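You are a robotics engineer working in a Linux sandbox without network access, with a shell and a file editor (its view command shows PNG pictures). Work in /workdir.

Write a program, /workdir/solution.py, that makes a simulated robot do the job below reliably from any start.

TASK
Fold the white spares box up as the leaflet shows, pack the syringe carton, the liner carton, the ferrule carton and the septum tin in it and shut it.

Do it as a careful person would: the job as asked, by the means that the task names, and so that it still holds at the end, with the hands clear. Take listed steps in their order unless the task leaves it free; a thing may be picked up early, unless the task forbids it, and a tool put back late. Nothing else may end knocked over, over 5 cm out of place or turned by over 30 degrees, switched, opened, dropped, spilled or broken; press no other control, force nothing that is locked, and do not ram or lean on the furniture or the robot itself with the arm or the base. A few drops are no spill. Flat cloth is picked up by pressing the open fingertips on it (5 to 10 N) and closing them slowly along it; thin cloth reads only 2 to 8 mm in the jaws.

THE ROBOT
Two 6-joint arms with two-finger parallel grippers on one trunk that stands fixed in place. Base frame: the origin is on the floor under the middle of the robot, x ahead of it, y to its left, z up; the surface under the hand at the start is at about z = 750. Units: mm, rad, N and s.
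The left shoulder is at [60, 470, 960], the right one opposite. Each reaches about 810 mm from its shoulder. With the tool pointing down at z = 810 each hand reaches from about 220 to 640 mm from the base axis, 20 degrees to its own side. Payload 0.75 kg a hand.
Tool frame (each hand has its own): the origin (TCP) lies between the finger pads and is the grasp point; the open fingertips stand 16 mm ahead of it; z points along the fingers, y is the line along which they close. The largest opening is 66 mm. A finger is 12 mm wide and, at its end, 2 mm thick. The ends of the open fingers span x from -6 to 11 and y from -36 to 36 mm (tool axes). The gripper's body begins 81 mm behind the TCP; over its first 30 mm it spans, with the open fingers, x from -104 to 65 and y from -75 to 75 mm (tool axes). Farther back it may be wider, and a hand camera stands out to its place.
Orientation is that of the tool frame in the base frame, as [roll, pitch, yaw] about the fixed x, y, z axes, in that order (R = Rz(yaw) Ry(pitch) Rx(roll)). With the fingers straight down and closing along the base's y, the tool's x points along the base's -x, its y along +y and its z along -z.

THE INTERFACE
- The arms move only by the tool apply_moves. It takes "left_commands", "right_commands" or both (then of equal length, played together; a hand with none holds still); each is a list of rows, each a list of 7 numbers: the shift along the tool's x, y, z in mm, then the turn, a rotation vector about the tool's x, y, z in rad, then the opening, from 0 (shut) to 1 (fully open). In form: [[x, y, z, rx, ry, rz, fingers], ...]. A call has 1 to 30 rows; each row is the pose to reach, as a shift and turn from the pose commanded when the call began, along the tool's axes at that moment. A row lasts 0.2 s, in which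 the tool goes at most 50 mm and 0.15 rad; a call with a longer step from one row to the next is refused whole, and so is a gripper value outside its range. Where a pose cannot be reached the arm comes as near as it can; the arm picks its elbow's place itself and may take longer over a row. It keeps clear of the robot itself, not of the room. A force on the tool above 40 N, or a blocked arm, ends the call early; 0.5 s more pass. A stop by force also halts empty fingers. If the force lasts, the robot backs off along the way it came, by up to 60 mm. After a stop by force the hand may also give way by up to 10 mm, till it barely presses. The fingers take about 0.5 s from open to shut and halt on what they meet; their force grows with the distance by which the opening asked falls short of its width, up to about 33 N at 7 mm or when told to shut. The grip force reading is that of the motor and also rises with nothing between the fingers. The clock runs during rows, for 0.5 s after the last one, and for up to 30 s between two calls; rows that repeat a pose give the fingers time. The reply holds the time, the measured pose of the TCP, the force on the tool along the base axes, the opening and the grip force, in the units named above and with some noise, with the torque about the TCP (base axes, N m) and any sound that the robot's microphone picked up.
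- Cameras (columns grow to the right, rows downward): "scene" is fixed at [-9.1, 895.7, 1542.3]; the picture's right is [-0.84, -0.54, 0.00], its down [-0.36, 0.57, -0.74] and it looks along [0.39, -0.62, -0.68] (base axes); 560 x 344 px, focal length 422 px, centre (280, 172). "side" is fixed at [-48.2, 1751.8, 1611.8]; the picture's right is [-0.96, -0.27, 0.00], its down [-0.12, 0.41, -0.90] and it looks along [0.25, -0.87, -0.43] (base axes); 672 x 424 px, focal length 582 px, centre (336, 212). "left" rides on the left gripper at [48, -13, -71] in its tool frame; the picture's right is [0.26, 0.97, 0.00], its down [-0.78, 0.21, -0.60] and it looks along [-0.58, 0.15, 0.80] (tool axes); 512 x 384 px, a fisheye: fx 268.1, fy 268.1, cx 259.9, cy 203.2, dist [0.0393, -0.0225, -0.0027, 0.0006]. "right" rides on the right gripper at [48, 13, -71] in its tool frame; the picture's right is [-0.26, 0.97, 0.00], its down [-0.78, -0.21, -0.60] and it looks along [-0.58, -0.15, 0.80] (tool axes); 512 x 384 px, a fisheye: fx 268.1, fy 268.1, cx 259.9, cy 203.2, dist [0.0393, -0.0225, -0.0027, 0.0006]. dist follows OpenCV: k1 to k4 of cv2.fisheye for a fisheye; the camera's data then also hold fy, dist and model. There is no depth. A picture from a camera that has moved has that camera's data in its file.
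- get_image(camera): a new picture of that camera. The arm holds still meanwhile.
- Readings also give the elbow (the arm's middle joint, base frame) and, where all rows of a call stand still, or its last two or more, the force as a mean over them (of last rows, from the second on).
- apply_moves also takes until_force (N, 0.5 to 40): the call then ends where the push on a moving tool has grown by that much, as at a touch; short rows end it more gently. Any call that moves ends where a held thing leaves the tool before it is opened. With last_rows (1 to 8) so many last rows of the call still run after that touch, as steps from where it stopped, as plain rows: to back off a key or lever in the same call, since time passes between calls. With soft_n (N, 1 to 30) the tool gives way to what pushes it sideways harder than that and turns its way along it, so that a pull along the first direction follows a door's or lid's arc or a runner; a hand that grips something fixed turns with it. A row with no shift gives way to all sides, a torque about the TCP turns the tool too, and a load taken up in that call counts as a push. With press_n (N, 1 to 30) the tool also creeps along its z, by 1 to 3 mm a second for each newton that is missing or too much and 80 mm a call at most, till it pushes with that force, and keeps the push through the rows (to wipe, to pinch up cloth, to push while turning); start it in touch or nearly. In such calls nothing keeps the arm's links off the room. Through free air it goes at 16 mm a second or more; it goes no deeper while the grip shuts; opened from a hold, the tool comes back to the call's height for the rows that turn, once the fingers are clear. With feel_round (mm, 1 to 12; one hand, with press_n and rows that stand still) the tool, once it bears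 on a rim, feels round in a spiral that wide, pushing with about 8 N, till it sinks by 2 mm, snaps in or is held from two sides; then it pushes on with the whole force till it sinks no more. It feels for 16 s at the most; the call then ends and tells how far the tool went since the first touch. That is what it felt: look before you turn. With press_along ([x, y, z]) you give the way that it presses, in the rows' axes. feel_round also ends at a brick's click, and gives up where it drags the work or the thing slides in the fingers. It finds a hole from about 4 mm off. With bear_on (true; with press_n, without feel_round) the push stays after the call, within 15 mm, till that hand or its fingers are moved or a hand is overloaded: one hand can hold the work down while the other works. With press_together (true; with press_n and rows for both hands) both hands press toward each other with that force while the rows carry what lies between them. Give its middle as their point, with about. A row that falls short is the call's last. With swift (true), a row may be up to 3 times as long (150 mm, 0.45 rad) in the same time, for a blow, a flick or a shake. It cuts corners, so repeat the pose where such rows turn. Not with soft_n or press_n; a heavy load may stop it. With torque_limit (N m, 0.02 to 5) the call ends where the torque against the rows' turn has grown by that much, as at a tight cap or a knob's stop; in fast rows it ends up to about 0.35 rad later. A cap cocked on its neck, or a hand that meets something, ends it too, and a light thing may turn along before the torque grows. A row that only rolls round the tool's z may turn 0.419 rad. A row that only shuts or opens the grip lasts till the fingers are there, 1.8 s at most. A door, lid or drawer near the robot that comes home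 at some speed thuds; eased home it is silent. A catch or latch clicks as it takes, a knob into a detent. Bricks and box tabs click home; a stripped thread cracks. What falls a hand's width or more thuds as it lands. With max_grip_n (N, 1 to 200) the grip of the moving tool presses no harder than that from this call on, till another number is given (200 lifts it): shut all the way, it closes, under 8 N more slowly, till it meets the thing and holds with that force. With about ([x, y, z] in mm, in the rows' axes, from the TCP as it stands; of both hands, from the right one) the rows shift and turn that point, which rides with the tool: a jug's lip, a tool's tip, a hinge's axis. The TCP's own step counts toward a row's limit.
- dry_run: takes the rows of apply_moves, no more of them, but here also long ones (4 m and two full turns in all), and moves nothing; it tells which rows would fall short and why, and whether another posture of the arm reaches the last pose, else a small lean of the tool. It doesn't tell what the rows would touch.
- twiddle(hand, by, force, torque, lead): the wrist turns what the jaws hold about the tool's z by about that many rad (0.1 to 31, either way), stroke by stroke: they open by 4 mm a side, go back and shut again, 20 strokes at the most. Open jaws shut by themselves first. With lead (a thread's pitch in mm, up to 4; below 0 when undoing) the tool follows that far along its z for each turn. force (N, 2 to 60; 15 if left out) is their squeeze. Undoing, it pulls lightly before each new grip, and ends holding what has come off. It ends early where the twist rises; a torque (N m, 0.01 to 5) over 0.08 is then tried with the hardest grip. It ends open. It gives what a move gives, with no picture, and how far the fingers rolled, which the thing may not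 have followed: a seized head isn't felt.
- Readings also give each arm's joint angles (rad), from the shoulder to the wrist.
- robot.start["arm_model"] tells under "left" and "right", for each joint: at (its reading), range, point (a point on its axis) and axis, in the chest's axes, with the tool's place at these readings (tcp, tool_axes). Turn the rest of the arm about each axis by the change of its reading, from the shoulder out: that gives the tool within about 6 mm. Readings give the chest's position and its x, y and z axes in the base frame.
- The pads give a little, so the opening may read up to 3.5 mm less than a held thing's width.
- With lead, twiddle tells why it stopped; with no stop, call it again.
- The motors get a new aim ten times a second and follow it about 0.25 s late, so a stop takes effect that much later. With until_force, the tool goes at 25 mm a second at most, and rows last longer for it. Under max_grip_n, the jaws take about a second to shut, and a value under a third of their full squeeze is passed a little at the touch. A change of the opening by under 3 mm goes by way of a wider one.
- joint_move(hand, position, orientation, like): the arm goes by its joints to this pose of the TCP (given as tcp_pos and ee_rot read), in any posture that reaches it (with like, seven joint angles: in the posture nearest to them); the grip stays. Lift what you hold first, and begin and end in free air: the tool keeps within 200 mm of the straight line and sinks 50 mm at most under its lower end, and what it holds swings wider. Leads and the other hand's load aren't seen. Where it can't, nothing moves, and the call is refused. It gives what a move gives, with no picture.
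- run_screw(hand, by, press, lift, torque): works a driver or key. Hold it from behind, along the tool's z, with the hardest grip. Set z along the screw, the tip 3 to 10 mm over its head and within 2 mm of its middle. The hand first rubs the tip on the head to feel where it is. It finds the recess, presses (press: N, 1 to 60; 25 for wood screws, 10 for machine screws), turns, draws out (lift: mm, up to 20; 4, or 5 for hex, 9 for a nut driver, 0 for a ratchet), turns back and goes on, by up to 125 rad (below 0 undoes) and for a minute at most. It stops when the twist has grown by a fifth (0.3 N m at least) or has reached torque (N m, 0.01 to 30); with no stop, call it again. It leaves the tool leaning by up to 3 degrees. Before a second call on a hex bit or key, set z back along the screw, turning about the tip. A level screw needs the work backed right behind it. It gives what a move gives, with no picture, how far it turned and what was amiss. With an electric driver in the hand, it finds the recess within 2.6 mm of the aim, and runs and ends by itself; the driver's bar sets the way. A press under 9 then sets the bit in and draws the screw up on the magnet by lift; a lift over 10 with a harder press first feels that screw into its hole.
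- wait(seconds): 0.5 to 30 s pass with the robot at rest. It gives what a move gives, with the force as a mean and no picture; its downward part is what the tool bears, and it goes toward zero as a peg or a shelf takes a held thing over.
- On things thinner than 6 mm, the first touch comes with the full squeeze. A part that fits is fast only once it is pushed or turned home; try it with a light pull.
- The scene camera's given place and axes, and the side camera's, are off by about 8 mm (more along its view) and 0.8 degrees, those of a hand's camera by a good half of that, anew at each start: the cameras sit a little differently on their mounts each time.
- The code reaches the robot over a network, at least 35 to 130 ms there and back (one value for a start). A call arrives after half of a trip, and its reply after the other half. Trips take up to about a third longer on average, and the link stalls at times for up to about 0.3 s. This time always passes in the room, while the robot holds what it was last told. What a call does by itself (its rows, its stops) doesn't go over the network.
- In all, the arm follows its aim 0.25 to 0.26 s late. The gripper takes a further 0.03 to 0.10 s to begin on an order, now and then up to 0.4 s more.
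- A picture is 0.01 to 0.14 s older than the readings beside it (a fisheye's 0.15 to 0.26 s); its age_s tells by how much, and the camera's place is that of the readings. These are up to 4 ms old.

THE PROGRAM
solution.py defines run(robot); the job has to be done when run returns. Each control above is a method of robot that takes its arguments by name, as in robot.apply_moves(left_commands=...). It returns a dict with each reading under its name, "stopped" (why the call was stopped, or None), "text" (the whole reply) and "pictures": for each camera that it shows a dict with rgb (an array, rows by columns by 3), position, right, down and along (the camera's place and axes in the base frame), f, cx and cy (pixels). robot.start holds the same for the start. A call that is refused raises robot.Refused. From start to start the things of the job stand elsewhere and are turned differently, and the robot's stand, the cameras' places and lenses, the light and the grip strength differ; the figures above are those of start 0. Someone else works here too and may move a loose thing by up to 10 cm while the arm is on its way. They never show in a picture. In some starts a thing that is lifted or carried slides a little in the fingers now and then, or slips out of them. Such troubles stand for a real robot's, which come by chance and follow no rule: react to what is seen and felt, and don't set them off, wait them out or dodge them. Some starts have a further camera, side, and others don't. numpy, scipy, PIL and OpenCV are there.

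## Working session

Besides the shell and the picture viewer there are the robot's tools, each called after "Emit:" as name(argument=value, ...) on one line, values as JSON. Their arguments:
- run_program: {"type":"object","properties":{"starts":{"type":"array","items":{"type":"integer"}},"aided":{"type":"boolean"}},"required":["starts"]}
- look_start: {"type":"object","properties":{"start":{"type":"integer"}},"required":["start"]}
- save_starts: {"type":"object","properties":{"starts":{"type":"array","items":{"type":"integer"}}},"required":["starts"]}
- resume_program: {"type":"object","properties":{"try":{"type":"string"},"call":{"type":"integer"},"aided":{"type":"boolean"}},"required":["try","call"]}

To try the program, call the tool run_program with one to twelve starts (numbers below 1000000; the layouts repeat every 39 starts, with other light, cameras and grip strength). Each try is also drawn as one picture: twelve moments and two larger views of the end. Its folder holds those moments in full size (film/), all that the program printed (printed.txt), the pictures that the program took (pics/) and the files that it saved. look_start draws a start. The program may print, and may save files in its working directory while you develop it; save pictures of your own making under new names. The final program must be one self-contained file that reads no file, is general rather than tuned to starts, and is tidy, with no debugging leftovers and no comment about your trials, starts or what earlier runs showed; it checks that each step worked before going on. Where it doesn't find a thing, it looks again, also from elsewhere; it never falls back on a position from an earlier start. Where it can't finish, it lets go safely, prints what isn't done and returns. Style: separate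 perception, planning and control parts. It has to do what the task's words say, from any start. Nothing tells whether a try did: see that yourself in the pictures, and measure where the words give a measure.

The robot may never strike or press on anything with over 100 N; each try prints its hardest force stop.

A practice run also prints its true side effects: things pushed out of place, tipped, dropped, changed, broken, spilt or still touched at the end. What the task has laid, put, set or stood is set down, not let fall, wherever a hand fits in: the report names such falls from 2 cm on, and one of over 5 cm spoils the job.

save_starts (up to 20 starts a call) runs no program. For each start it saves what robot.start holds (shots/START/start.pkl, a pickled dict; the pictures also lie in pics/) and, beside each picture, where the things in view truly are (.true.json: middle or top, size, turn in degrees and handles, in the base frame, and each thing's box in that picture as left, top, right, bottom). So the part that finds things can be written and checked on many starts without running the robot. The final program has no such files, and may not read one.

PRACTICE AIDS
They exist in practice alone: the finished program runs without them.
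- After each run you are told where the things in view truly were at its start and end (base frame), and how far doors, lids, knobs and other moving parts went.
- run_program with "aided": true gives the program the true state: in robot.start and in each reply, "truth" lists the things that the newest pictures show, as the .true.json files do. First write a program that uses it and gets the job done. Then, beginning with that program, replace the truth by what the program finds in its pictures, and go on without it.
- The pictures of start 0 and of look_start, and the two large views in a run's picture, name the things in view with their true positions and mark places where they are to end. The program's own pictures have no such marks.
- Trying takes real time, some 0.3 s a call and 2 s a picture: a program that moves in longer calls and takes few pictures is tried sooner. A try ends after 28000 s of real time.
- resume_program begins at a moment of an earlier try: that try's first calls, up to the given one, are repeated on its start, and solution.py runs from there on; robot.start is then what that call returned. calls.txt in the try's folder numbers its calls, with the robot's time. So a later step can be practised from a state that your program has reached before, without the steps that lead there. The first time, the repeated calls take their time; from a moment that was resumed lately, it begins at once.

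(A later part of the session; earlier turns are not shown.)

```bash
cd /workdir && cat src/z_dev.py exp/lib.py
```

```text
import pickle, time, sys
np.set_printoptions(suppress=True, linewidth=200)
class Logged:
    def __init__(s, robot):
        s._r = robot; s.start = robot.start; s.Refused = robot.Refused; s.log = [('start', {}, robot.start)]; s.truth = {}; s.n = 0
        s.take(robot.start)
    def take(s, r):
        for t in r.get('truth') or []:
            s.truth[t['name'].replace('white spares box', 'box').replace('box ', '')] = (s.n, t)
    def __getattr__(s, k):
        f = getattr(s._r, k)
        def g(**a):
            r = f(**a); s.n += 1; s.log.append((k, a, r)); s.take(r); return r
        return g
    def save(s): pickle.dump(s.log, open('log.pkl', 'wb'))
SHORT = {'left side': 'side_l', 'right side': 'side_r', 'front wall': 'front', 'wall top': 'top', 'inner wall': 'inner', 'back wall': 'back', 'lid': 'lid', 'lid flap': 'flap',
         'left lid wing': 'wing_l', 'right lid wing': 'wing_r', 'left front ear': 'ear_lf', 'left back ear': 'ear_lb', 'right front ear': 'ear_rf', 'right back ear': 'ear_rb'}
def tr_str(L):
    b = L.truth.get('box'); s = f"{b[1]['centre']} y{b[1]['yaw']:.0f} t{b[1]['tilt']}".replace('.0', '') if b and b[0] == L.n else '-'
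    return s + ' ' + ' '.join(f"{SHORT[k]}={t['now']:.0f}" for k, (n, t) in L.truth.items() if k in SHORT and n == L.n and abs(t['now']) > 0.4)
def grip(point, z, y, local=(2.6, 0, TIP)):
    z = unit(z); y = unit(np.asarray(y, float) - z * (z @ y)); R = np.c_[np.cross(y, z), y, z]
    return pose(R, np.asarray(point, float) - R @ local)
def say(R, arm, tag=''):
    B = R.tracker.floor(); T = inv(B) @ arm.pose; A = inv(B) @ arm.aim.T
    tips = [apply(T, (2.6, s * arm.width / 2, TIP)).round(1) for s in (-1, 1)]
    print(R.robot.n, tag, *tips, 'err', (apply(T, (0, 0, TIP)) - apply(A, (0, 0, TIP))).round(1), np.degrees(to_six(T @ inv(A))[3:]).round(1), 'w', arm.width, 'g', arm.squeeze, 'F', np.round(R.reply[arm.side + '_wrist_force']), '|', tr_str(R.robot), *[l for l in R.reply['text'].split('\n') if 'sound' in l or 'hear' in l])
def calibrate(R):
    tr, L = R.tracker, R.left; st = R.robot.start
    v = View(st['pictures']['left']); print('fingers', tr.see_fingers(v, 'left', L.width), tr.see_fingers(View(st['pictures']['right']), 'right', R.right.width))
    R.jump(L, grip((370, 300, 1000), (-.3, 0, -1), Y))
    R.move(L, [L.aim], rest=1)
    v = R.picture('left'); print(tr.find_blank(v, 'left', L.q)); tr.box_may_move(6, 1); print(tr.see_box(v, 'left', L.q)); tr.box_may_move(20, 3)
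    for p, z, y in (((0, 60, 130), (-.4, 0, -1), Y), ((-20, 0, 90), (0, -.3, -1), (-1, 0.5, 0)), ((20, 0, 90), (0, .4, -1), X), ((0, -30, 90), (0, 0, -1), (.5, 1, 0))):
        R.travel(L, [Step(tr.floor() @ grip(p, z, y))], rest=2); print(round(tr.see_box(R.picture('left'), 'left', L.q), 2), ((L.q-L.q_aim)*1000).round(0), L.way)
    print(tr.belief['box'].round(3))
def run(robot):
    L = Logged(robot); R = Robot(L)
    try: experiment(R)
    except Trouble as e: print('TROUBLE', e)
    finally: L.save()
import os
START = int(os.getcwd().split('start')[-1].split('_')[0]) if 'start' in os.getcwd() else 0
V = START // 39
LONG = {v: k for k, v in SHORT.items()}
def true_angle(R, h):
    t = R.robot.truth.get(LONG[h]); return t[1]['now'] if t else 0.0
def hinge_frame(name, along=0.0):
    """x outward, z up, origin on the crease at the card's top face."""
    p = PANELS[name]
    return pose(np.c_[p.outward, np.cross(Z, p.outward), Z], p.hinge + Z * CARD / 2 + along * np.cross(Z, p.outward))
def save_state(R, tag, **extra):
    d = dict(x=R.tracker.belief.x, P=R.tracker.belief.P, start={k: v for k, v in R.robot.start.items() if k != 'pictures'}, truth=R.robot.truth, n=R.robot.n, extra=extra,
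             arms={s: dict(command=a.command, aim=(a.aim.T, a.aim.opening, a.aim.push), q_aim=a.q_aim, way=a.way, learnt=a.learnt) for s, a in R.arms.items()})
    pickle.dump(d, open(f'state_{tag}.pkl', 'wb')); print('STATE', tag, 'call', R.robot.n)
def load_state(L, path):
    d = pickle.load(open(path, 'rb')); now = L.start; L.start = {**d['start'], **now}; R = Robot(L)
    R.tracker.belief.x, R.tracker.belief.P = d['x'], d['P']; L.truth = {**d['truth'], **L.truth}; L.n = d['n']
    for s, a in R.arms.items():
        a.__dict__.update(d['arms'][s]); a.aim = Step(*a.aim)
    R.extra = d['extra']; return R
def run(robot):
    sys.stdout = open('more.txt', 'w', buffering=1)
    L = Logged(robot); R = load_state(L, RESUME) if RESUME else Robot(L)
    try: experiment(R)
    except Trouble as e: print('TROUBLE', e)
    finally: L.save()
RESUME = None

def ang(R, name): return true_angle(R, name) + (true_angle(R, 'inner') if name == 'top' else true_angle(R, 'top') if name == 'inner' else 0)
def dlook(R, T, mm=8):
    tr, L = R.tracker, R.left
    R.swing(L, Step(T, 66), max_grip_n=200); tr.box_may_move(mm, 2)
    v = R.picture('left')
    for h in HINGES: tr.expect(h, true_angle(R, h), 1.5)
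    return tr.see_box(v, 'left', L.q)
def dcrease(R, name, flip=None):
    if flip: return Crease(R.tracker.floor(), name, flip)
    return max((Crease(R.tracker.floor(), name, f) for f in (1, -1)), key=lambda c: R.left.ease([c.step((0, 0, 30), t) for t in (0, 15, 30, 45)]))
OUT = []
def note(R, C, name, tag, full=True):
    L = R.left; T = inv(C.frame) @ L.pose; a, b = (apply(T, (2.6, k * C.flip * L.width / 2, TIP)) for k in (-1, 1))
    OUT.append(f"{tag}[{ang(R, name):.0f}d w{L.width:.1f} g{L.squeeze:.0f} " + (f"i{a[0]:.0f},{a[2]:.1f} o{b[0]:.0f},{b[2]:.1f} " if full else f"i{a[0]:.0f} ") + f"F{R.reply['left_wrist_force'][2]:.0f}]")
def flush(*a): print(*a, *OUT); OUT.clear()
def tilt_of(R, C):
    T = inv(C.frame) @ R.left.pose; return np.degrees(np.arctan2(T[0, 2], -T[2, 2]))
def mom(R, C): return (inv(C.frame)[:3, :3] @ R.reply['left_wrist_torque'])[1]
def fz(R): return R.reply['left_wrist_force'][2]
def tlook(R, T, opening=66):
    """A look with the truth as a prior."""
    tr, L = R.tracker, R.left
    R.swing(L, Step(T, opening), max_grip_n=200); v = R.picture('left'); b = R.robot.truth['box'][1]
    tr.place_box(*b['centre'][:2], b['yaw'], 4, 1.2)
    for h in HINGES: tr.expect(h, true_angle(R, h), 1.5)
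    s = tr.see_box(v, 'left', L.q); OUT.append(f"see{s:.2f}"); return s
def drag(R, x, y, yaw, at=(0, 0), N=10):
    L = R.left; A = R.tracker.floor(); B = flat_pose(x, y, A[2, 3], yaw); g = grip((*at, CARD), -Z, Y)
    R.swing(L, Step(pose(None, 60 * Z) @ A @ g, 66)); R.travel(L, [Step(pose(None, 7 * Z) @ A @ g)])
    R.move(L, [Step(A @ g, 66, N)], speed=25, rest=1); OUT.append(f"F{fz(R):.0f}")
    R.move(L, [Step(B @ g, 66, N)], speed=50, turn=15, rest=1); OUT.append(f"F{fz(R):.0f}")
    R.move(L, [Step(pose(None, 40 * Z) @ B @ g)]); flush('drag', x, y, yaw, tr_str(R.robot))
def pinch(R, name, C, want=20, d=9, ex=7, t0=-3.2, roll=42, force=200):
    tr, L = R.tracker, R.left; n = C.length - (3 if name in ('top', 'inner') else 0) * 0
    d = min(d, 61.5 - n); w = n + d + 4; P = vec(-d, 0, CARD / 2)
    R.travel(L, [C.step(P + 20 * Z, t0, w, INNER), C.step(P + 7 * Z, t0, w, INNER)], speed=100)
    N = 10
    R.move(L, [C.step(P, t0, w, INNER, N)], speed=25, rest=1)
    for _ in range(4):
        if fz(R) > want - 2: break
        N += min(want - fz(R), 8); R.move(L, [C.step(P, t0, w, INNER, N)], speed=25, rest=1)
    OUT.append(f"N{N:.0f} {tilt_of(R, C):.1f}/{mom(R, C):.1f}"); note(R, C, name, 't')
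    c = n + d - ex
    R.move(L, [Step(C.tool(P, t0, w, INNER), c, N)], rest=3, max_grip_n=force); note(R, C, name, f's{mom(R, C):.1f}', False)
    w = min(L.width + 2, n + d); P = vec(n - w, 0, CARD / 2); c = min(c, L.width - 2)
    R.move(L, [Step(C.tool(P - X * max(r, 0) / 8, r, w, INNER), c - r / 14, N) for r in (2, 7, 12, 22, 32, 42) if r <= roll], turn=25); note(R, C, name, 'R', False)
    ok = L.squeeze > 2
    R.move(L, [Step(C.tool(P + 12 * Z, roll, w, INNER), c), C.step((n / 2, 0, 60), roll * .6, 66)], max_grip_n=200)
    return ok
def fork(R, name, C, a0, upto=90):
    L = R.left; n = C.length
    E = C.on_flap(a0, n, CARD / 2); zt = 3.0; h = E[2] - zt; w = min(E[0] + 12, 66)
    R.travel(L, [C.step((E[0] + 5, 0, zt + 20), 0, w, OUTER), C.step((E[0] + 5, 0, zt + 5), 0, w, OUTER)], speed=100)
    R.move(L, [C.step((E[0] + 5, 0, zt), 0, w, OUTER)], speed=30)
    def at(a, opening=0):
        E = C.on_flap(a, n, CARD / 2); w = h / np.tan(np.radians(a)) + CARD / sin(a)
        return Step(C.tool(E - h * Z, 0, min(w, E[0]), OUTER), opening)
    R.move(L, [at(a0)], rest=2); note(R, C, name, 'met')
    for part in ((a0 + 4, a0 + 8, 32), (40, 50), (62, 76, 90)):
        R.move(L, [at(a) for a in part], speed=40); note(R, C, name, 'f', False)
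    return n - h
def fold(R, name, C, r, top, hold=15):
    L = R.left
    R.move(L, [Step(C.tool(C.on_flap(a, r), a - 90), 0) for a in np.linspace(90, top, 7)[1:]], turn=25, rest=1); note(R, C, name, f'{top}')
    R.robot.wait(seconds=hold); note(R, C, name, 'held', False); back = 0.6 * top
    R.move(L, [Step(C.tool(C.on_flap(a, r), a - 90), 0) for a in np.linspace(top, back, 7)[1:]], turn=25)
    R.move(L, [Step(L.aim.T, 20)], rest=2); R.move(L, [Step(pose(None, 50 * Z) @ L.aim.T, 20)]); note(R, C, name, 'rest', False)
def raise_flap(R, name, flip=None):
    L = R.left; C = dcrease(R, name, flip)
    for k, v in enumerate([dict(), dict(d=5.5), dict(want=24, t0=-4), dict(d=12, force=8, ex=9), dict(), dict(d=5.5, t0=-2.5)] * 2):
        tlook(R, C.tool((C.length / 2, 0, 85), 0)); C = dcrease(R, name, C.flip); a0 = ang(R, name)
        if a0 > 11: break
        try: pinch(R, name, C, **v)
        except Trouble as e:
            OUT.append('TR ' + str(e)[:70]); R.move(L, [Step(pose(None, 60 * Z) @ L.pose, 66)], max_grip_n=200)
        flush(name, *v.items())
    r = fork(R, name, C, max(a0, 11)); flush(name, 'fork')
    return C, r
def press(R, step, want=20, N=10):
    L = R.left; R.move(L, [step(N)], speed=25, rest=1)
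    for _ in range(4):
        if fz(R) > want - 2: break
        N += min(want - fz(R), 8); R.move(L, [step(N)], speed=25, rest=1)
    return N
def pinch2(R, name, C, want=18, d=12, ex=3, level=0.0, roll=12, force=200, turn=25):
    tr, L = R.tracker, R.left; n = C.length
    d = min(d, 62 - n); w = n + d + 3.5; E = vec(n + 3.5, 0, -CARD / 2); t = -5.0
    R.travel(L, [C.step(E + 22 * Z, t, w, OUTER), C.step(E + 7 * Z, t, w, OUTER)], speed=100)
    N = press(R, lambda N: C.step(E, t, w, OUTER, N), want); s = f"N{N:.0f} F{fz(R):.0f} m"
    for _ in range(10):
        s += f"{mom(R, C):.1f} "
        if mom(R, C) > level: break
        t += 0.5; R.move(L, [C.step(E, t, w, OUTER, N)])
    OUT.append(s + f"t{t}"); P = apply(inv(C.frame) @ C.tool(E, t, w, OUTER), (TIP_MIDDLE, -C.flip * w / 2, TIP))
    c = n + d - ex
    R.move(L, [Step(C.tool(P, t, n + d, INNER), c, N)], rest=2, max_grip_n=force); note(R, C, name, f's{mom(R, C):.1f}', False)
    w = L.width + 1; P = vec(n - w, 0, P[2]); c = min(c, L.width - 2)
    R.move(L, [Step(C.tool(P - X * max(r, 0) / 8, r, w, INNER), c - r / 14, N) for r in (2, 7, 12, 22, 32, 42) if r <= roll], turn=turn); note(R, C, name, 'R', False)
    R.move(L, [Step(C.tool(P + 12 * Z, roll, w, INNER), c), C.step((n / 2, 0, 50), roll * .6, 66)], max_grip_n=200)
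def tab(R, flip, x=50.5, push=3, lift=12, N=6, force=200):
    L = R.left; F = R.tracker.floor(); side = -2.2 if flip > 0 else 7.45
    def at(y, z, w, N=0): return Step(F @ grip((x, y, z), -Z, -flip * X, (side, 0, TIP)), w, N)
    R.travel(L, [at(-197, 22, 42), at(-197, 7, 42)], speed=100)
    N = press(R, lambda N: at(-197, 0, 42, N), 12, N); OUT.append(f"N{N:.0f} F{fz(R):.0f}")
    R.move(L, [at(-191.3 + push, 0, 42, N)], speed=20, rest=1); OUT.append(tr_str(R.robot)[:16])
    R.move(L, [at(-191.3 + push, 0, 22, N)], rest=3, max_grip_n=force); OUT.append(f"w{L.width} g{L.squeeze}")
    R.move(L, [at(-191.3 + push, lift, 22)], speed=20, rest=1); OUT.append(f"w{L.width} g{L.squeeze} {tr_str(R.robot)}")
    R.move(L, [at(-191.3 + push, lift, 44), at(-197, 40, 44)], max_grip_n=200)
def balance(R, C, E, w, want, level=0.1, t=-4.0, dt=0.5):
    L = R.left
    R.travel(L, [C.step(E + 22 * Z, t, w, OUTER), C.step(E + 7 * Z, t, w, OUTER)], speed=100)
    N = press(R, lambda N: C.step(E, t, w, OUTER, N), want); s = f"N{N:.0f} F{fz(R):.0f} m"
    for _ in range(10):
        if mom(R, C) > level: break
        t += dt; R.move(L, [C.step(E, t, w, OUTER, N)])
    OUT.append(s + f"{mom(R, C):.1f} t{t}"); return N, t
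def slit(R, name, C, want=18, more=0.5, roll=12, rows=10):
    L = R.left; n = 50.8; w = 56; E = vec(n + 2.5, 0, -CARD / 2)
    N, t = balance(R, C, E, w, want); t += more
    R.move(L, [C.step(E - 3 * X, t, w - 3, OUTER, N)], rest=1); note(R, C, name, f'a{mom(R, C):.1f}')
    E = E - 3 * X
    R.move(L, [C.step(E, t, c, OUTER, N) for c in (49, 45)], rest=2); note(R, C, name, f'b{mom(R, C):.1f}')
    R.move(L, [Step(C.tool(E, t + 0.7, 47, OUTER), 41, N)], rest=2); note(R, C, name, f'c{mom(R, C):.1f}')
    w = 47; P = vec(3.5, 0, 0)
    R.move(L, [Step(C.tool(P, r, w, INNER), 41, N / 2) for r in (2, 7, 12, 22, 32, 42) if r <= roll], turn=25); note(R, C, name, 'R', False)
    R.move(L, [Step(C.tool(P + 12 * Z, roll, w, INNER), 56), C.step((n / 2, 0, 50), roll * .6, 66)], max_grip_n=200)
def pinch3(R, name, C, want=24, d=12, ex=5, back=0.5, roll=12, dwell=3, slow=(0.3, 0.6, 1.0, 1.5, 2.5), drag=0):
    L = R.left; n = C.length
    d = min(d, 62 - n); w = n + d + 3.5; E = vec(n + 3.5, 0, -CARD / 2)
    N, t = balance(R, C, E, w, want); E = vec(n - drag, 0, E[2]); c = n + d - ex
    R.move(L, [Step(C.tool(E, t, n + d - 1, OUTER), c, N)], rest=1); note(R, C, name, f's{mom(R, C):.1f}', False)
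    R.move(L, [Step(C.tool(E, t - back, L.width + 1, OUTER), c, N)], rest=dwell); note(R, C, name, f'b{mom(R, C):.1f}', False)
    w = L.width + 1; P = apply(inv(C.frame) @ C.tool(E, t, w, OUTER), (TIP_MIDDLE, -C.flip * w / 2, TIP)); c = min(c, L.width - 2)
    R.move(L, [Step(C.tool(P, t + r, w, INNER), c, N) for r in slow] + [Step(C.tool(P - X * r / 8, r, w, INNER), c - r / 14, N) for r in (2, 7, 12, 22, 32, 42) if r <= roll], turn=25); note(R, C, name, 'R', False)
    R.move(L, [Step(C.tool(P + 12 * Z, roll, w, INNER), c), C.step((n / 2, 0, 50), roll * .6, 66)], max_grip_n=200)
def recover(R, e):
    L = R.left; OUT.append('TR ' + str(e)[:70]); R.move(L, [Step(L.pose, min(66, L.width + 12))], max_grip_n=200, rest=1); R.move(L, [Step(pose(None, 60 * Z) @ L.pose, 66)])
def raise_flap(R, name, flip, slits=()):
    L = R.left; tr = R.tracker; C = Crease(tr.floor(), name, flip)
    for k in range(8):
        along = slits[0] if slits and k % 2 == 0 else 0
        tlook(R, Crease(tr.floor(), name, flip, along * 0.7).tool((C.length / 2, 0, 85), 0)); a0 = ang(R, name)
        if a0 > 11: break
        try:
            if along: slit(R, name, Crease(tr.floor(), name, flip, along), roll=42)
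            else: pinch3(R, name, Crease(tr.floor(), name, flip), back=0, slow=(1,), drag=2, dwell=1, roll=42)
        except Trouble as e: recover(R, e)
        flush(name, along)
    C = Crease(tr.floor(), name, flip)
< truncated lines 221-314 >
    out = max(0, 50 * cos(a)) + 8; t = 3.0; zt = 6.5
    R.travel(L, [C.step((n + out, 0, 75), t, 66, OUTER), C.step((n + out, 0, 40), t, 66, OUTER), C.step((n + 6, 0, zt + 8), t, 66, OUTER)], speed=80); OUT.append(fstr(R))
    R.move(L, [C.step((n - 3, 0, zt + 3), t, 66, OUTER)], speed=25, rest=1); OUT.append(fstr(R))
    C.frame = C.frame @ pose(None, -3 * X); P = vec(n - 66, 0, CARD / 2); t = 0.5
    N = press(R, lambda N: C.step(P, t, 66, INNER, N), 16, N); note(R, C, 'front', f'N{N:.0f}')
    R.move(L, [Step(C.tool(P, t, 65, INNER), 66 - ex, N)], rest=1); note(R, C, 'front', 's'); OUT.append(fstr(R))
    w = L.width + 1; d = w - n; c = min(66 - ex, L.width - 2)
    def span(r, f): return (Crease.on_flap(f, n) - P) @ vec(cos(r), 0, sin(r))
    for part in (((3, 3), (8, 8), (14, 14)), ((22, 22), (32, 32), (roll, roll)), ((roll, 55), (roll, 70)), ((roll, 80), (roll, upto))):
        R.move(L, [Step(C.tool(P, r, span(r, f), INNER), span(r, f) - ex, N * (1 - r / 120)) for r, f in part], turn=25, speed=30, rest=1); OUT.append(f"{part[-1]}" + fstr(R))
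    R.robot.wait(seconds=hold); OUT.append(fstr(R))
    R.move(L, [Step(C.tool(P + 4 * Z, roll, 66, INNER), 66)], speed=30, rest=1); OUT.append(fstr(R))
    R.move(L, [Step(pose(None, 90 * Z) @ L.aim.T, 66)]); OUT.append(fstr(R))
def clamp_front(R, flip, N=14, c=57, force=200, roll=40, upto=88, hold=12, want=18, t=0.5):
    L = R.left; tr = R.tracker; C = Crease(tr.floor(), 'front', flip); n = 61.5; a = ang(R, 'inner')
    out = max(0, 50 * cos(a)) + 8; zt = 6.5
    R.travel(L, [C.step((n + out, 0, 75), 3, 66, OUTER), C.step((n + out, 0, 40), 3, 66, OUTER), C.step((n + 6, 0, zt + 8), 3, 66, OUTER)], speed=80)
    R.move(L, [C.step((n - 1, 0, zt + 3), 3, 66, OUTER)], speed=25, rest=1); OUT.append(fstr(R))
    C.frame = C.frame @ pose(None, -3 * X); P = vec(n - 64, 0, CARD / 2)
    N = press(R, lambda N: C.step(P, t, 66, INNER, N), want, N); note(R, C, 'front', f'N{N:.0f}')
    R.move(L, [Step(C.tool(P, t, 62, INNER), c, N)], rest=3, max_grip_n=force); note(R, C, 'front', 's'); OUT.append(fstr(R))
    w = L.width + 1
    for part in ((3, 8, 14), (22, 32, roll)):
        R.move(L, [Step(C.tool(P, r, w - r / 40, INNER), c, N * (1 - r / 120)) for r in part], turn=25, speed=30, rest=1); OUT.append(f"{part[-1]}" + fstr(R))
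    if true_angle(R, 'front') > 20:
        for f in (55, 70, 80, upto):
            span = w * cos(f - roll); R.move(L, [Step(C.tool(P, roll, span, INNER), max(0, span - 4), N * 0.6)], speed=30, rest=1, max_grip_n=200); OUT.append(f"{f}" + fstr(R))
        R.robot.wait(seconds=hold); OUT.append(fstr(R))
    R.move(L, [Step(C.tool(P + 4 * Z, roll, 66, INNER), 66)], speed=30, rest=1, max_grip_n=200); OUT.append(fstr(R))
    R.move(L, [Step(pose(None, 90 * Z) @ L.aim.T, 66)]); OUT.append(fstr(R))
def drag(R, x, y, yaw, at=(0, 0), N=16):
    L = R.left; A = R.tracker.floor(); B = flat_pose(x, y, A[2, 3], yaw); g = grip((*at, CARD), -Z, Y)
    R.swing(L, Step(pose(None, 80 * Z) @ A @ g, 66)); R.travel(L, [Step(pose(None, 7 * Z) @ A @ g)])
    R.move(L, [Step(A @ g, 66, N)], speed=25, rest=1); OUT.append(f"F{fz(R):.0f}")
    R.move(L, [Step(B @ g, 66, N)], speed=50, turn=15, rest=1); OUT.append(f"F{fz(R):.0f}")
    R.move(L, [Step(pose(None, 80 * Z) @ B @ g)]); flush('drag', x, y, yaw, tr_str(R.robot))
def wall2(f, t, r, outside=0.0, top=8):
    return Crease.on_flap(f, 53.2) + Crease.on_flap(f + top, 6.8) + Crease.on_flap(f + t, r, outside)
def sounds(R): return ' '.join(l for l in R.reply['text'].split('\n') if any(w in l.lower() for w in ('sound', 'hear', 'click', 'microph')))
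def roll_over(R, flip, r=36, tau=-20):
    L = R.left; C = Crease(R.tracker.floor(), 'front', flip); f0, t0 = true_angle(R, 'front'), ang(R, 'inner')
    at = lambda f, t, out=CARD / 2 + 1.5, tau=tau: C.step(wall2(f, t, r, out), tau, 66, INNER)
    ta = min(tau, f0 + t0 - 135)
    R.swing(L, Step(pose(None, 50 * Z) @ at(f0, t0, 15, ta).T, 66)); R.travel(L, [at(f0, t0, 12, ta)], speed=60); OUT.append(fstr(R))
    for s in (0, .25, .5, .75, 1):
        f, t = f0 + s * (90 - f0), t0 + s * (105 - t0)
        R.move(L, [at(f, t, tau=ta + s * (tau - ta))], speed=50); OUT.append(f"{f:.0f},{t:.0f}" + fstr(R))
    for t in (120, 135):
        R.move(L, [at(90, t)], speed=50); OUT.append(f"{t:.0f}" + fstr(R))
    flush()
    for t, ta in ((135, -12), (150, -8), (165, -3)):
        I = wall2(90, t, r, CARD / 2); w = (CARD / 2 - I[0]) / cos(ta)
        R.move(L, [C.step(I, ta, w, INNER)], speed=40, rest=1); OUT.append(f"{t:.0f}/{w:.0f}" + fstr(R))
    R.move(L, [Step(C.tool((-3.4, 0, 22), 0), 0)], speed=40, rest=3); OUT.append(fstr(R))
    R.move(L, [Step(C.tool((-3.4, 0, 22), 0), 0, 6)], speed=20, rest=2); OUT.append(fstr(R))
    R.move(L, [Step(C.tool((-3.4, 0, 22), 0), 25)], speed=40, rest=2); OUT.append(fstr(R))
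    R.move(L, [Step(C.tool((-3.4, 0, 100), 0), 25)]); OUT.append(fstr(R)); flush()
def grip_raise(R, flip, r=34, hold=12, phi=152, top=93):
    L = R.left; C = Crease(R.tracker.floor(), 'front', flip); f0, t0 = true_angle(R, 'front'), ang(R, 'inner')
    at = lambda f, t, r=r, w=0, N=0: Step(C.tool(wall2(f, t, r), f + t - 90), w, N)
    R.swing(L, at(f0, t0, 75, 26)); R.travel(L, [at(f0, t0, r, 26)], speed=60); R.move(L, [at(f0, t0)], rest=2); OUT.append(fstr(R))
    for f in np.linspace(f0, top, 6)[1:]:
        t = min(t0 + 8, phi - f); R.move(L, [at(f, t)], speed=40, turn=25); OUT.append(f"{f:.0f},{t:.0f}" + fstr(R))
    R.robot.wait(seconds=hold); OUT.append(fstr(R))
    R.move(L, [at(f, t) for f, t in ((80, 65), (68, 70), (56, 72))], speed=40, turn=25); OUT.append(fstr(R))
    R.move(L, [at(56, 72, r, 24)], rest=2); R.move(L, [at(56, 72, 75, 24)]); OUT.append(fstr(R)); flush()
def roll_over(R, flip, r=36, tau=-15):
    L = R.left; C = Crease(R.tracker.floor(), 'front', flip); f0, t0 = true_angle(R, 'front'), ang(R, 'inner')
    at = lambda f, t, out=CARD / 2 + 0.5, tau=tau: C.step(wall2(f, t, r, out), tau, 66, INNER)
    R.swing(L, Step(pose(None, 40 * Z) @ at(f0, t0).T, 66)); R.travel(L, [Step(pose(None, 10 * Z) @ at(f0, t0).T, 66)], speed=60); OUT.append(fstr(R))
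    for f, t in ((f0, t0), (f0, t0 + 15), (f0 + 3, 102), ((f0 + 90) / 2, 108), (90, 112), (90, 125), (90, 135)):
        R.move(L, [at(f, t)], speed=50); OUT.append(f"{f:.0f},{t:.0f}" + fstr(R))
    flush()
    for t, ta in ((135, -12), (150, -8), (165, -3)):
        I = wall2(90, t, r, CARD / 2); w = (CARD / 2 - I[0]) / cos(ta)
        R.move(L, [C.step(I, ta, w, INNER)], speed=40, rest=1); OUT.append(f"{t:.0f}/{w:.0f}" + fstr(R))
    R.move(L, [Step(C.tool((-3.4, 0, 22), 0), 0)], speed=40, rest=3); OUT.append(fstr(R))
    R.move(L, [Step(C.tool((-3.4, 0, 22), 0), 0, 6)], speed=20, rest=2); OUT.append(fstr(R))
    R.move(L, [Step(C.tool((-3.4, 0, 22), 0), 25)], speed=40, rest=2); OUT.append(fstr(R))
    R.move(L, [Step(C.tool((-3.4, 0, 100), 0), 25)]); OUT.append(fstr(R)); flush()
def clamp2(R, flip, N=20, force=9, roll=46, hold=10, want=18, d=4, along=0):
    L = R.left; tr = R.tracker; C = Crease(tr.floor(), 'front', flip, along); f0 = true_angle(R, 'front'); a = ang(R, 'inner')
    roll = min(roll, 94 - f0); xk = 60 * cos(f0) + 1.5; P = vec(-d, 0, CARD / 2); w = min(66, xk + d + 8)
    xe = 60 * cos(f0) + 50 * cos(f0 + a); top = 60 * sin(f0) + 50 * sin(f0 + a); x1 = max(xe + 8, xk + 8) - 66
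    R.swing(L, C.step((min(x1, xe - 10), 0, top + 15), 0, 66, INNER))
    R.travel(L, [C.step((min(x1, xe - 10), 0, top - 15), 0, 66, INNER), C.step((-d, 0, 25), 1, 66, INNER), C.step(P + 7 * Z, 1, w, INNER)], speed=80); OUT.append(fstr(R))
    N = press(R, lambda N: C.step(P, 1, w, INNER, N), want, N); note(R, C, 'front', f'N{N:.0f}')
    R.move(L, [Step(C.tool(P, 1, xk + d, INNER), 0, N)], rest=4, max_grip_n=force); OUT.append(fstr(R))
    w = L.width + 1
    for part in np.array_split(np.linspace(1, roll, 7)[1:], 2):
        R.move(L, [Step(C.tool(P, r, w - r / 15, INNER), 0, N * (1 - r / 120)) for r in part], turn=25, speed=30, rest=1); OUT.append(f"{part[-1]:.0f}" + fstr(R))
    R.robot.wait(seconds=hold); OUT.append(fstr(R))
    R.move(L, [Step(C.tool(P, r, w, INNER), 0, N * 0.5) for r in (roll * 0.6, roll * 0.3)], turn=30); OUT.append(fstr(R))
    R.move(L, [Step(C.tool(P + 4 * Z, roll * 0.3, 66, INNER), 66)], speed=30, rest=1, max_grip_n=200)
    R.move(L, [C.step(P + vec(-14, 0, 30), 10, 66, INNER), C.step(P + vec(-14, 0, 110), 5, 66, INNER)]); OUT.append(fstr(R))
def roll_over(R, flip, r=36, tau=-15, force=9):
    L = R.left; C = Crease(R.tracker.floor(), 'front', flip); f0, t0 = true_angle(R, 'front'), ang(R, 'inner')
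    at = lambda f, t, out=CARD / 2 + 0.5, tau=tau: C.step(wall2(f, t, r, out), tau, 66, INNER)
    R.swing(L, Step(pose(None, 40 * Z) @ at(f0, t0).T, 66)); R.travel(L, [Step(pose(None, 10 * Z) @ at(f0, t0).T, 66)], speed=60); OUT.append(fstr(R))
    for part in (((f0, t0), (f0, t0 + 15), (f0 + 3, 100)), (((f0 + 90) / 2, 102), (92, 104)), ((92, 115),), ((92, 125),), ((92, 135),)):
        R.move(L, [at(f, t) for f, t in part], speed=50); OUT.append(f"{part[-1]}" + fstr(R))
    flush()
    for t, ta in ((135, -8), (150, -4), (160, 0)):
        I = wall2(90, t, r, CARD / 2); w = (CARD / 2 - I[0]) / cos(ta)
        R.move(L, [C.step(I, ta, w, INNER)], speed=40, rest=1); OUT.append(f"{t:.0f}/{w:.0f}" + fstr(R))
    R.move(L, [Step(C.tool((-5, 0, 28), 0), 0)], speed=40, rest=5, max_grip_n=force); OUT.append(fstr(R) + sounds(R))
    for z, N in ((24, 8), (19, 14), (14, 18), (9, 20)):
        R.move(L, [Step(C.tool((-3.4, 0, z), 0), 0, N)], speed=25, rest=2); note(R, C, 'front', z); OUT.append(fstr(R) + sounds(R))
    R.move(L, [Step(C.tool((-3.4, 0, 12), 0), 0, 5)], speed=25, rest=3, max_grip_n=200); OUT.append(fstr(R) + sounds(R))
    R.move(L, [Step(C.tool((-3.4, 0, 14), 0), 66)], speed=40, rest=3); OUT.append(fstr(R))
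    R.move(L, [Step(C.tool((-3.4, 0, 100), 0), 66)]); OUT.append(fstr(R)); flush()
def roll_over(R, flip, r=36, tau=-15, force=8):
    L = R.left; C = Crease(R.tracker.floor(), 'front', flip); f0, t0 = true_angle(R, 'front'), ang(R, 'inner')
    at = lambda f, t, out=CARD / 2 + 0.5, tau=tau: C.step(wall2(f, t, r, out), tau, 66, INNER)
    R.swing(L, Step(pose(None, 40 * Z) @ at(f0, t0).T, 66)); R.travel(L, [Step(pose(None, 10 * Z) @ at(f0, t0).T, 66)], speed=60); OUT.append(fstr(R))
    for part in (((f0, t0), (f0, t0 + 15), (f0 + 3, 100)), (((f0 + 90) / 2, 102), (92, 104)), ((92, 115), (92, 125), (92, 132))):
        R.move(L, [at(f, t) for f, t in part], speed=50); OUT.append(f"{part[-1]}" + fstr(R))
    flush()
    steps = []
    for t, ta in ((135, -8), (150, -4), (160, 0)):
        I = wall2(90, t, r, CARD / 2); w = (CARD / 2 - I[0]) / cos(ta); steps.append(C.step(I, ta, w, INNER))
    R.move(L, steps, speed=30, rest=1); OUT.append(fstr(R))
    z = 30
    for z1 in (20, 8):
        R.move(L, [Step(C.tool((-3.4, 0, z), 0), 0, 4)], speed=40, rest=3, max_grip_n=200); OUT.append('hard' + fstr(R) + sounds(R))
        R.move(L, [Step(C.tool((-3.4, 0, z), 0), 0, 4)], speed=40, rest=3, max_grip_n=force); OUT.append('soft' + fstr(R) + sounds(R))
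        for z in (z - 5, z1):
            R.move(L, [Step(C.tool((-3.4, 0, z), 0), 0, 18)], speed=25, rest=2); note(R, C, 'front', z); OUT.append(fstr(R) + sounds(R))
    R.move(L, [Step(C.tool((-3.4, 0, 10), 0), 0, 5)], speed=25, rest=3, max_grip_n=200); OUT.append(fstr(R) + sounds(R))
    R.move(L, [Step(C.tool((-3.4, 0, 14), 0), 66)], speed=40, rest=3); OUT.append(fstr(R))
    R.move(L, [Step(C.tool((-3.4, 0, 100), 0), 66)]); OUT.append(fstr(R)); flush()
def roll_in(R, flip, r=36, tau=-15):
    L = R.left; C = Crease(R.tracker.floor(), 'front', flip); f0, t0 = true_angle(R, 'front'), ang(R, 'inner')
    at = lambda f, t, out=CARD / 2 + 0.5, tau=tau: C.step(wall2(f, t, r, out), tau, 66, INNER)
    R.swing(L, Step(pose(None, 40 * Z) @ at(f0, t0).T, 66)); R.travel(L, [Step(pose(None, 10 * Z) @ at(f0, t0).T, 66)], speed=60); OUT.append(fstr(R))
    for part in (((f0, t0), (f0, t0 + 15), (f0 + 3, 100)), (((f0 + 90) / 2, 102), (92, 104)), ((92, 115), (92, 125), (92, 132))):
        R.move(L, [at(f, t) for f, t in part], speed=50)
    OUT.append(fstr(R)); steps = []
    for t, ta in ((135, -8), (150, -4), (160, 0)):
        I = wall2(90, t, r, CARD / 2); w = (CARD / 2 - I[0]) / cos(ta); steps.append(C.step(I, ta, w, INNER))
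    R.move(L, steps, speed=30, rest=1); OUT.append(fstr(R))
    R.move(L, [Step(C.tool((-5, 0, 30), 0), 0)], speed=40, rest=5, max_grip_n=8)
    R.move(L, [Step(C.tool((-3.4, 0, 14), 0), 0, 18)], speed=25, rest=2); OUT.append(fstr(R))
    R.move(L, [Step(C.tool((-3.4, 0, 16), 0), 0, 4)], speed=40, rest=3, max_grip_n=200); OUT.append('hard' + fstr(R) + sounds(R)); flush()
    return C
def ridge(R, flip, r=3, w=36, yaw=50):
    L = R.left; C = Crease(R.tracker.floor(), 'front', flip); f0, top, t0 = true_angle(R, 'front'), true_angle(R, 'top'), ang(R, 'inner')
    close = vec(cos(yaw), sin(yaw), 0)
    def at(P, tau, N=0):
        T = turn_about(P, Y, -tau) @ tool_pose(P, -Z, close, w, OUTER, flip)
        return Step(C.frame @ T, w, N)
    root = lambda f, top: wall2(f, 180 - f, r, CARD / 2, top)
    R.swing(L, at(root(f0, top) + 45 * Z, 0)); R.travel(L, [at(root(f0, top) + 16 * Z, 0)], speed=60); OUT.append(fstr(R))
    for f, dz, tau in ((f0, 5, 0), (f0 + 6, 2, 0), (68, 1.5, 0), (78, 1, 0), (89, 1, 0)):
        R.move(L, [at(root(f, top) + dz * Z, tau)], speed=30, rest=1); OUT.append(f"{f:.0f}" + fstr(R))
    flush()
    for N, tp in ((6, top), (12, top + 15), (18, top + 30), (24, 90), (30, 90)):
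        R.move(L, [at(root(89, tp), 6, N)], speed=30, rest=2); OUT.append(f"N{N}" + fstr(R) + sounds(R))
    R.robot.wait(seconds=5); OUT.append(fstr(R))
    R.move(L, [at(root(89, 90) + 3 * Z, 6), at(root(70, 60) + 20 * Z, 0), at(root(70, 60) + 60 * Z, 0)], speed=60); OUT.append(fstr(R)); flush()
def top_pinch(R, flip, d=11, force=15, roll=22, want=22, hold=10):
    L = R.left; tr = R.tracker; C = Crease(tr.floor(), 'top', flip); a = ang(R, 'inner'); P = vec(-d, 0, CARD / 2)
    xe = 6.8 + 50 * cos(a); w = d + max(xe, 8.3) + 7
    R.swing(L, C.step(P + 70 * Z, 0, w, INNER)); R.travel(L, [C.step(P + 7 * Z, 1, w, INNER)], speed=80)
    N = press(R, lambda N: C.step(P, 1.5, w, INNER, N), want, 16); note(R, C, 'top', f'N{N:.0f}')
    R.move(L, [C.step(P, 1, d + 12, INNER, N)], speed=20, rest=1); note(R, C, 'top', 'c'); OUT.append(fstr(R))
    R.move(L, [Step(C.tool(P, 1, d + 8, INNER), 0, N)], rest=4, max_grip_n=force); note(R, C, 'top', 's'); OUT.append(fstr(R))
    w = L.width + 1
    for r in np.linspace(1, roll, 4)[1:]:
        R.move(L, [Step(C.tool(P, r, w - 5 * r / roll, INNER), 0, N)], turn=20, speed=30, rest=2); OUT.append(f"{r:.0f}" + fstr(R))
    R.robot.wait(seconds=hold); OUT.append(fstr(R))
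    R.move(L, [Step(C.tool(P + 3 * Z - 12 * X, roll, 50, INNER), 50)], speed=30, rest=2, max_grip_n=200); OUT.append(fstr(R))
    R.move(L, [C.step(P + vec(-28, 0, 30), 10, 66, INNER), C.step(P + vec(-28, 0, 80), 5, 66, INNER)]); OUT.append(fstr(R))
```

```bash
cd /workdir && sed -n 132,232p exp/lib.py; echo ------; cat exp/e27.py; cat src/c_model.py
```

```text
        except Trouble as e: recover(R, e)
        flush(name, along)
    C = Crease(tr.floor(), name, flip)
    r = fork(R, name, C, max(a0, 11)); flush(name, 'fork')
    return C, r
def best_flip(R, name):
    return max((1, -1), key=lambda f: R.left.ease([Crease(R.tracker.floor(), name, f).step(Crease.on_flap(a, 40), a - 90) for a in range(90, 151, 10)]))
def ear_tool(R, name, a, r, z, flip, lean=0):
    ps = panel_poses(R.tracker.floor(), {**R.tracker.angles(), name: a}); p = PANELS[name]; s = np.sign(p.hinge[0]); T = ps[name]
    return tool_pose(apply(T, (s * (91.5 + z), p.hinge[1] + p.outward[1] * r, CARD / 2)), T[:3, :3] @ (-s * X), T[:3, 2], flip=flip)
def fold_ear(R, name, top=148, r=36, z=30, hold=15):
    L = R.left; a0 = true_angle(R, name)
    flip = max((1, -1), key=lambda f: L.ease([Step(ear_tool(R, name, a, r, z, f)) for a in np.linspace(a0, top, 8)]))
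    tlook(R, pose(None, 70 * Z) @ ear_tool(R, name, a0, r, z, flip), 40); at = lambda a, z=z: ear_tool(R, name, a, r, z, flip)
    R.travel(L, [Step(at(a0, z + 35), 24), Step(at(a0), 24)], speed=80); R.move(L, [Step(at(a0), 0)], rest=2); OUT.append(f"w{L.width} g{L.squeeze} {tr_str(R.robot)}")
    for part in np.array_split(np.linspace(a0, top, 13)[1:], 3):
        R.move(L, [Step(at(a), 0) for a in part]); OUT.append(f"{part[-1]:.0f}:{true_angle(R, name):.0f} {tr_str(R.robot)[:20]}")
    R.robot.wait(seconds=hold)
    R.move(L, [Step(at(a), 0) for a in np.linspace(top, 0.6 * top, 6)[1:]]); R.move(L, [Step(at(0.6 * top), 20)], rest=2); R.move(L, [Step(at(0.6 * top, z + 60), 20)])
    flush(name, flip, '->', tr_str(R.robot))
def raise_flap(R, name, flip, along=0):
    L = R.left; tr = R.tracker; C = Crease(tr.floor(), name, flip)
    for k in range(8):
        tlook(R, Crease(tr.floor(), name, flip, along).tool((C.length / 2, 0, 85), 0)); a0 = ang(R, name)
        if a0 > 11: break
        try: pinch3(R, name, Crease(tr.floor(), name, flip, along), back=0, slow=(1,), drag=2, dwell=1, roll=42)
        except Trouble as e: recover(R, e)
        flush(name, along)
    C = Crease(tr.floor(), name, flip)
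    r = fork(R, name, C, max(a0, 11)); flush(name, 'fork')
    return C, r
def fold(R, name, C, r, top, hold=12, N=4):
    L = R.left
    R.move(L, [Step(C.tool(C.on_flap(a, r), a - 90), 0, N) for a in np.linspace(90, top, 7)[1:]], turn=25, rest=1); note(R, C, name, f'{top}'); OUT.append(tr_str(R.robot)[:22])
    R.robot.wait(seconds=hold); note(R, C, name, 'held', False); back = 0.6 * top
    R.move(L, [Step(C.tool(C.on_flap(a, r), a - 90), 0) for a in np.linspace(top, back, 7)[1:]], turn=25)
    R.move(L, [Step(L.aim.T, 20)], rest=2); R.move(L, [Step(pose(None, 50 * Z) @ L.aim.T, 20)]); note(R, C, name, 'rest', False)
def pinch4(R, name, C, want=24, ex=6, back=0.0, dt=0.5, level=0.1, rolls=(0.5, 1, 2, 4, 8, 14), drag=0, gap=3.5, pre=0, yaw=0, one=False):
    L = R.left; n = C.length; w = 66; E = vec(n + gap, 0, -CARD / 2)
    if yaw: C.frame = C.frame @ turn_about(vec(n, 0, 0), Z, yaw)
    N, t = balance(R, C, E, w, want, level, dt=dt); note(R, C, name, 'bal')
    E = vec(n - drag, 0, E[2]); c = w - gap - ex; t -= pre
    R.move(L, [Step(C.tool(E, t, w - gap - 1, OUTER), c, N)], rest=1); note(R, C, name, f's{mom(R, C):.1f}')
    if back: R.move(L, [Step(C.tool(E, t - back, L.width + 1, OUTER), c, N)], rest=1); note(R, C, name, f'b{mom(R, C):.1f}')
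    w = L.width + 1; P = apply(inv(C.frame) @ C.tool(E, t, w, OUTER), (TIP_MIDDLE, -C.flip * w / 2, TIP)); c = min(c, L.width - 2)
    steps = [Step(C.tool(P - X * r / 8, t + r, w, INNER), c - r / 14, N) for r in rolls]
    for s in ([steps] if one else [[s] for s in steps]):
        R.move(L, s, turn=25); OUT.append(f"{tilt_of(R, C):.1f}:{ang(R, name):.1f}/g{L.squeeze:.0f}")
    R.move(L, [Step(C.tool(P + 12 * Z, 12, w, INNER), c), C.step((n / 2, 0, 50), 7, 66)], max_grip_n=200)
def pinch5(R, name, C, want=22, ex=5.5, drag=2.5, roll=42):
    L = R.left; n = C.length; gap = 3.5; w = min(66, n + gap + 13); E = vec(n + gap, 0, -CARD / 2)
    N, t = balance(R, C, E, w, want)
    E = vec(n - drag, 0, E[2]); c = w - gap - ex
    R.move(L, [Step(C.tool(E, t, w - gap - 1, OUTER), c, N)], rest=1); note(R, C, name, f's{mom(R, C):.1f}')
    w = L.width + 1; P = apply(inv(C.frame) @ C.tool(E, t, w, OUTER), (TIP_MIDDLE, -C.flip * w / 2, TIP)); c = min(c, L.width - 2); d = w - n
    span = lambda r: d * cos(r) + np.sqrt(n * n - (d * sin(r))**2)
    R.move(L, [Step(C.tool(P - X * r / 12, t + r, span(r), INNER), c - (w - span(r)) - r / 20, N * (1 - r / 120)) for r in (1, 3, 8, 14, 22, 32, 44) if r <= roll + 2], turn=30); note(R, C, name, 'R', False)
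    R.move(L, [Step(C.tool(P + 12 * Z, roll, span(roll), INNER), w), C.step((n / 2, 0, 60), roll * .6, 66)], max_grip_n=200)
def raise_flap(R, name, flip, along=0):
    L = R.left; tr = R.tracker; C = Crease(tr.floor(), name, flip)
    for k in range(8):
        tlook(R, Crease(tr.floor(), name, flip, along).tool((C.length / 2, 0, 85), 0)); a0 = ang(R, name)
        if a0 > 11: break
        try: pinch5(R, name, Crease(tr.floor(), name, flip, along))
        except Trouble as e: recover(R, e)
        flush(name, along)
    C = Crease(tr.floor(), name, flip)
    r = fork(R, name, C, max(a0, 11)); flush(name, 'fork')
    return C, r
def wall_point(f, t, r, outside=0.0):
    return Crease.on_flap(f, 53.2) + Crease.on_flap(f + t / 2, 6.8) + Crease.on_flap(f + t, r, outside)
def fstr(R):
    b = R.robot.truth['box'][1]; a = lambda h: true_angle(R, h)
    return f"[f{a('front'):.0f} t{a('top'):.0f}+{a('inner'):.0f} e{a('ear_lf'):.0f},{a('ear_rf'):.0f} s{a('side_l'):.0f},{a('side_r'):.0f} y{b['centre'][1]:.0f} z{b['centre'][2] - 751:.0f} w{R.left.width:.0f} g{R.left.squeeze:.0f} F{fz(R):.0f}]" + ''.join(l for l in R.reply['text'].split('\n') if 'sound' in l or 'hear' in l or 'click' in l)
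def pinch5(R, name, C, want=22, ex=5.5, drag=2.5, roll=42, hold=7):
    L = R.left; n = C.length; gap = 3.5; w = min(66, n + gap + 13); E = vec(n + gap, 0, -CARD / 2)
    N, t = balance(R, C, E, w, want)
    E = vec(n - drag, 0, E[2]); c = w - gap - ex
    R.move(L, [Step(C.tool(E, t, w - gap - 1, OUTER), c, N)], rest=1); note(R, C, name, f's{mom(R, C):.1f}')
    w = L.width + 1; P = apply(inv(C.frame) @ C.tool(E, t, w, OUTER), (TIP_MIDDLE, -C.flip * w / 2, TIP)); c = min(c, L.width - 2); d = w - n
    span = lambda r: d * cos(r) + np.sqrt(n * n - (d * sin(r))**2)
    R.move(L, [Step(C.tool(P - X * r / 12, t + r, span(r), INNER), c - (w - span(r)) - r / 20, N * (1 - r / 120)) for r in (1, 3, 8, 14, 22, 32, 44) if r <= roll + 2], turn=30); note(R, C, name, 'R', False)
    if L.squeeze > 2: R.robot.wait(seconds=hold); note(R, C, name, 'H', False)
    R.move(L, [Step(C.tool(P + 12 * Z, roll, span(roll), INNER), w), C.step((n / 2, 0, 60), roll * .6, 66)], max_grip_n=200)
def raise_flap(R, name, flip, along=0):
    L = R.left; tr = R.tracker; C = Crease(tr.floor(), name, flip)
    for k in range(8):
        tlook(R, Crease(tr.floor(), name, flip, along).tool((C.length / 2, 0, 85), 0)); a0 = ang(R, name)
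        if a0 > 16: break
        try: pinch5(R, name, Crease(tr.floor(), name, flip, along))
        except Trouble as e: recover(R, e)
        flush(name, along)
    C = Crease(tr.floor(), name, flip)
    r = fork(R, name, C, max(a0, 11)); flush(name, 'fork')
    return C, r
def clamp_front(R, flip, N=14, ex=4, roll=40, upto=88, hold=12):
    L = R.left; tr = R.tracker; C = Crease(tr.floor(), 'front', flip); n = 61.5; a = ang(R, 'inner')
    out = max(0, 50 * cos(a)) + 8; t = 3.0; zt = 6.5
    R.travel(L, [C.step((n + out, 0, 75), t, 66, OUTER), C.step((n + out, 0, 40), t, 66, OUTER), C.step((n + 6, 0, zt + 8), t, 66, OUTER)], speed=80); OUT.append(fstr(R))
    R.move(L, [C.step((n - 3, 0, zt + 3), t, 66, OUTER)], speed=25, rest=1); OUT.append(fstr(R))
    C.frame = C.frame @ pose(None, -3 * X); P = vec(n - 66, 0, CARD / 2); t = 0.5
------
RESUME = '/workdir/runs/031_start0/state_a.pkl'
def experiment(R):
    tr, L = R.tracker, R.left; flip = R.extra['flip']
    for v in (dict(), dict(force=22, roll=30), dict(d=16, force=22, roll=30, want=26)):
        try: top_pinch(R, flip, **v)
        except Trouble as e: recover(R, e)
        flush(v); tlook(R, Crease(tr.floor(), 'front', flip).tool((40, 0, 120), 0)); flush(tr_str(R.robot))
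        if true_angle(R, 'top') > 40: break
    save_state(R, 'top', flip=flip)
    for roll in (46, 46):
        try: clamp2(R, flip, roll=roll, force=5)
        except Trouble as e: recover(R, e)
        flush(); tlook(R, Crease(tr.floor(), 'front', flip).tool((20, 0, 140), 0)); flush(tr_str(R.robot))
    save_state(R, 'c', flip=flip)


# =====================================================================================
# The box: panels of the blank in the floor's frame (x to its right, y to its back, z up)
# =====================================================================================

TABLE_Z = 750.0
CARD = 2.9          # thickness of the card


class Panel:
    def __init__(self, parent, outline, hinge=None, outward=None):
        """The outline is convex; the hinge is a point of the crease, outward leads away from it."""
        self.parent = parent
        self.outline = np.array(outline, float)
        if cv2.contourArea(self.outline.astype(np.float32), True) < 0:
            self.outline = self.outline[::-1]
        sides = np.roll(self.outline, -1, 0) - self.outline
        self.normals = np.c_[sides[:, 1], -sides[:, 0]] / np.linalg.norm(sides, axis=1)[:, None]
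        self.offsets = (self.normals * self.outline).sum(1)
        if parent:
            self.hinge, self.outward = vec(*hinge, CARD / 2), vec(*outward, 0)
            self.axis = np.cross(self.outward, Z)
            self.length = float((self.outline @ outward).max() - np.dot(hinge, outward))

    def outside(self, xy):
        """How far points of the panel's plane lie beyond its outline."""
        return (xy @ self.normals.T - self.offsets).max(-1)


def _blank():
    def across(*half):
        return list(half) + [(-x, y) for x, y in reversed(half)]

    panels = {"floor": Panel(None, across((91.5, -81.5), (91.5, 81.5))),
              "front": Panel("floor", across((92.5, -134.7), (92.5, -81.5)), (0, -81.5), (0, -1)),
              "top": Panel("front", across((89, -141.5), (89, -134.7)), (0, -134.7), (0, -1)),
              "inner": Panel("top", across((85.5, -191.3), (88.5, -141.5)), (0, -141.5), (0, -1)),
              "back": Panel("floor", across((92, 81.5), (92, 135)), (0, 81.5), (0, 1)),
              "lid": Panel("back", across((87.5, 135), (87.5, 288)), (0, 135), (0, 1)),
              "flap": Panel("lid", across((83.5, 288), (71.5, 333.5)), (0, 288), (0, 1))}
    ear = [(95, 78), (142.5, 78), (142, 121.5), (133, 137.7), (95, 137.7)]
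    wing = [(87.5, 142.3), (101, 146.7), (112, 156.7), (124, 173.3), (132.5, 191.7), (132.5, 265.7), (87.5, 282)]
    for s, tag in ((-1, "l"), (1, "r")):
        side = [(s * x, y) for x, y in ((91.5, -78), (144.7, -78), (144.7, 78), (91.5, 78))]
        panels["side_" + tag] = Panel("floor", side, (s * 91.5, 0), (s, 0))
        for e, end in ((-1, "f"), (1, "b")):
            panels["ear_" + tag + end] = Panel("side_" + tag, [(s * x, e * y) for x, y in ear], (s * 118, e * 78), (0, e))
        panels["wing_" + tag] = Panel("lid", [(s * x, y) for x, y in wing], (s * 87.5, 212), (s, 0))
    return panels


PANELS = _blank()
NAMES = list(PANELS)
HINGES = NAMES[1:]


def carried_by(hinge, name):
    while name and name != hinge:
        name = PANELS[name].parent
    return name == hinge


def panel_poses(floor, angles):
    """Pose of every panel's flat coordinates, from the floor's pose and the folds' angles."""
    poses = {"floor": floor}
    for name in HINGES:
        p = PANELS[name]
        poses[name] = poses[p.parent] @ turn_about(p.hinge, p.axis, angles.get(name, 0.0))
    return poses


def finger_corners(opening, side):
    """Corners of the last 30 mm of a finger in the tool's frame; side is the sign of its y."""
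    half = opening / 2
    return np.array([(x, side * (half + y), TIP) for x in (-2.2, 7.45) for y in (0, 2.4)]
                    + [(x, side * (half + y), TIP - 30) for x in (-12.75, 13.75) for y in (2.85, 14.6)])
```

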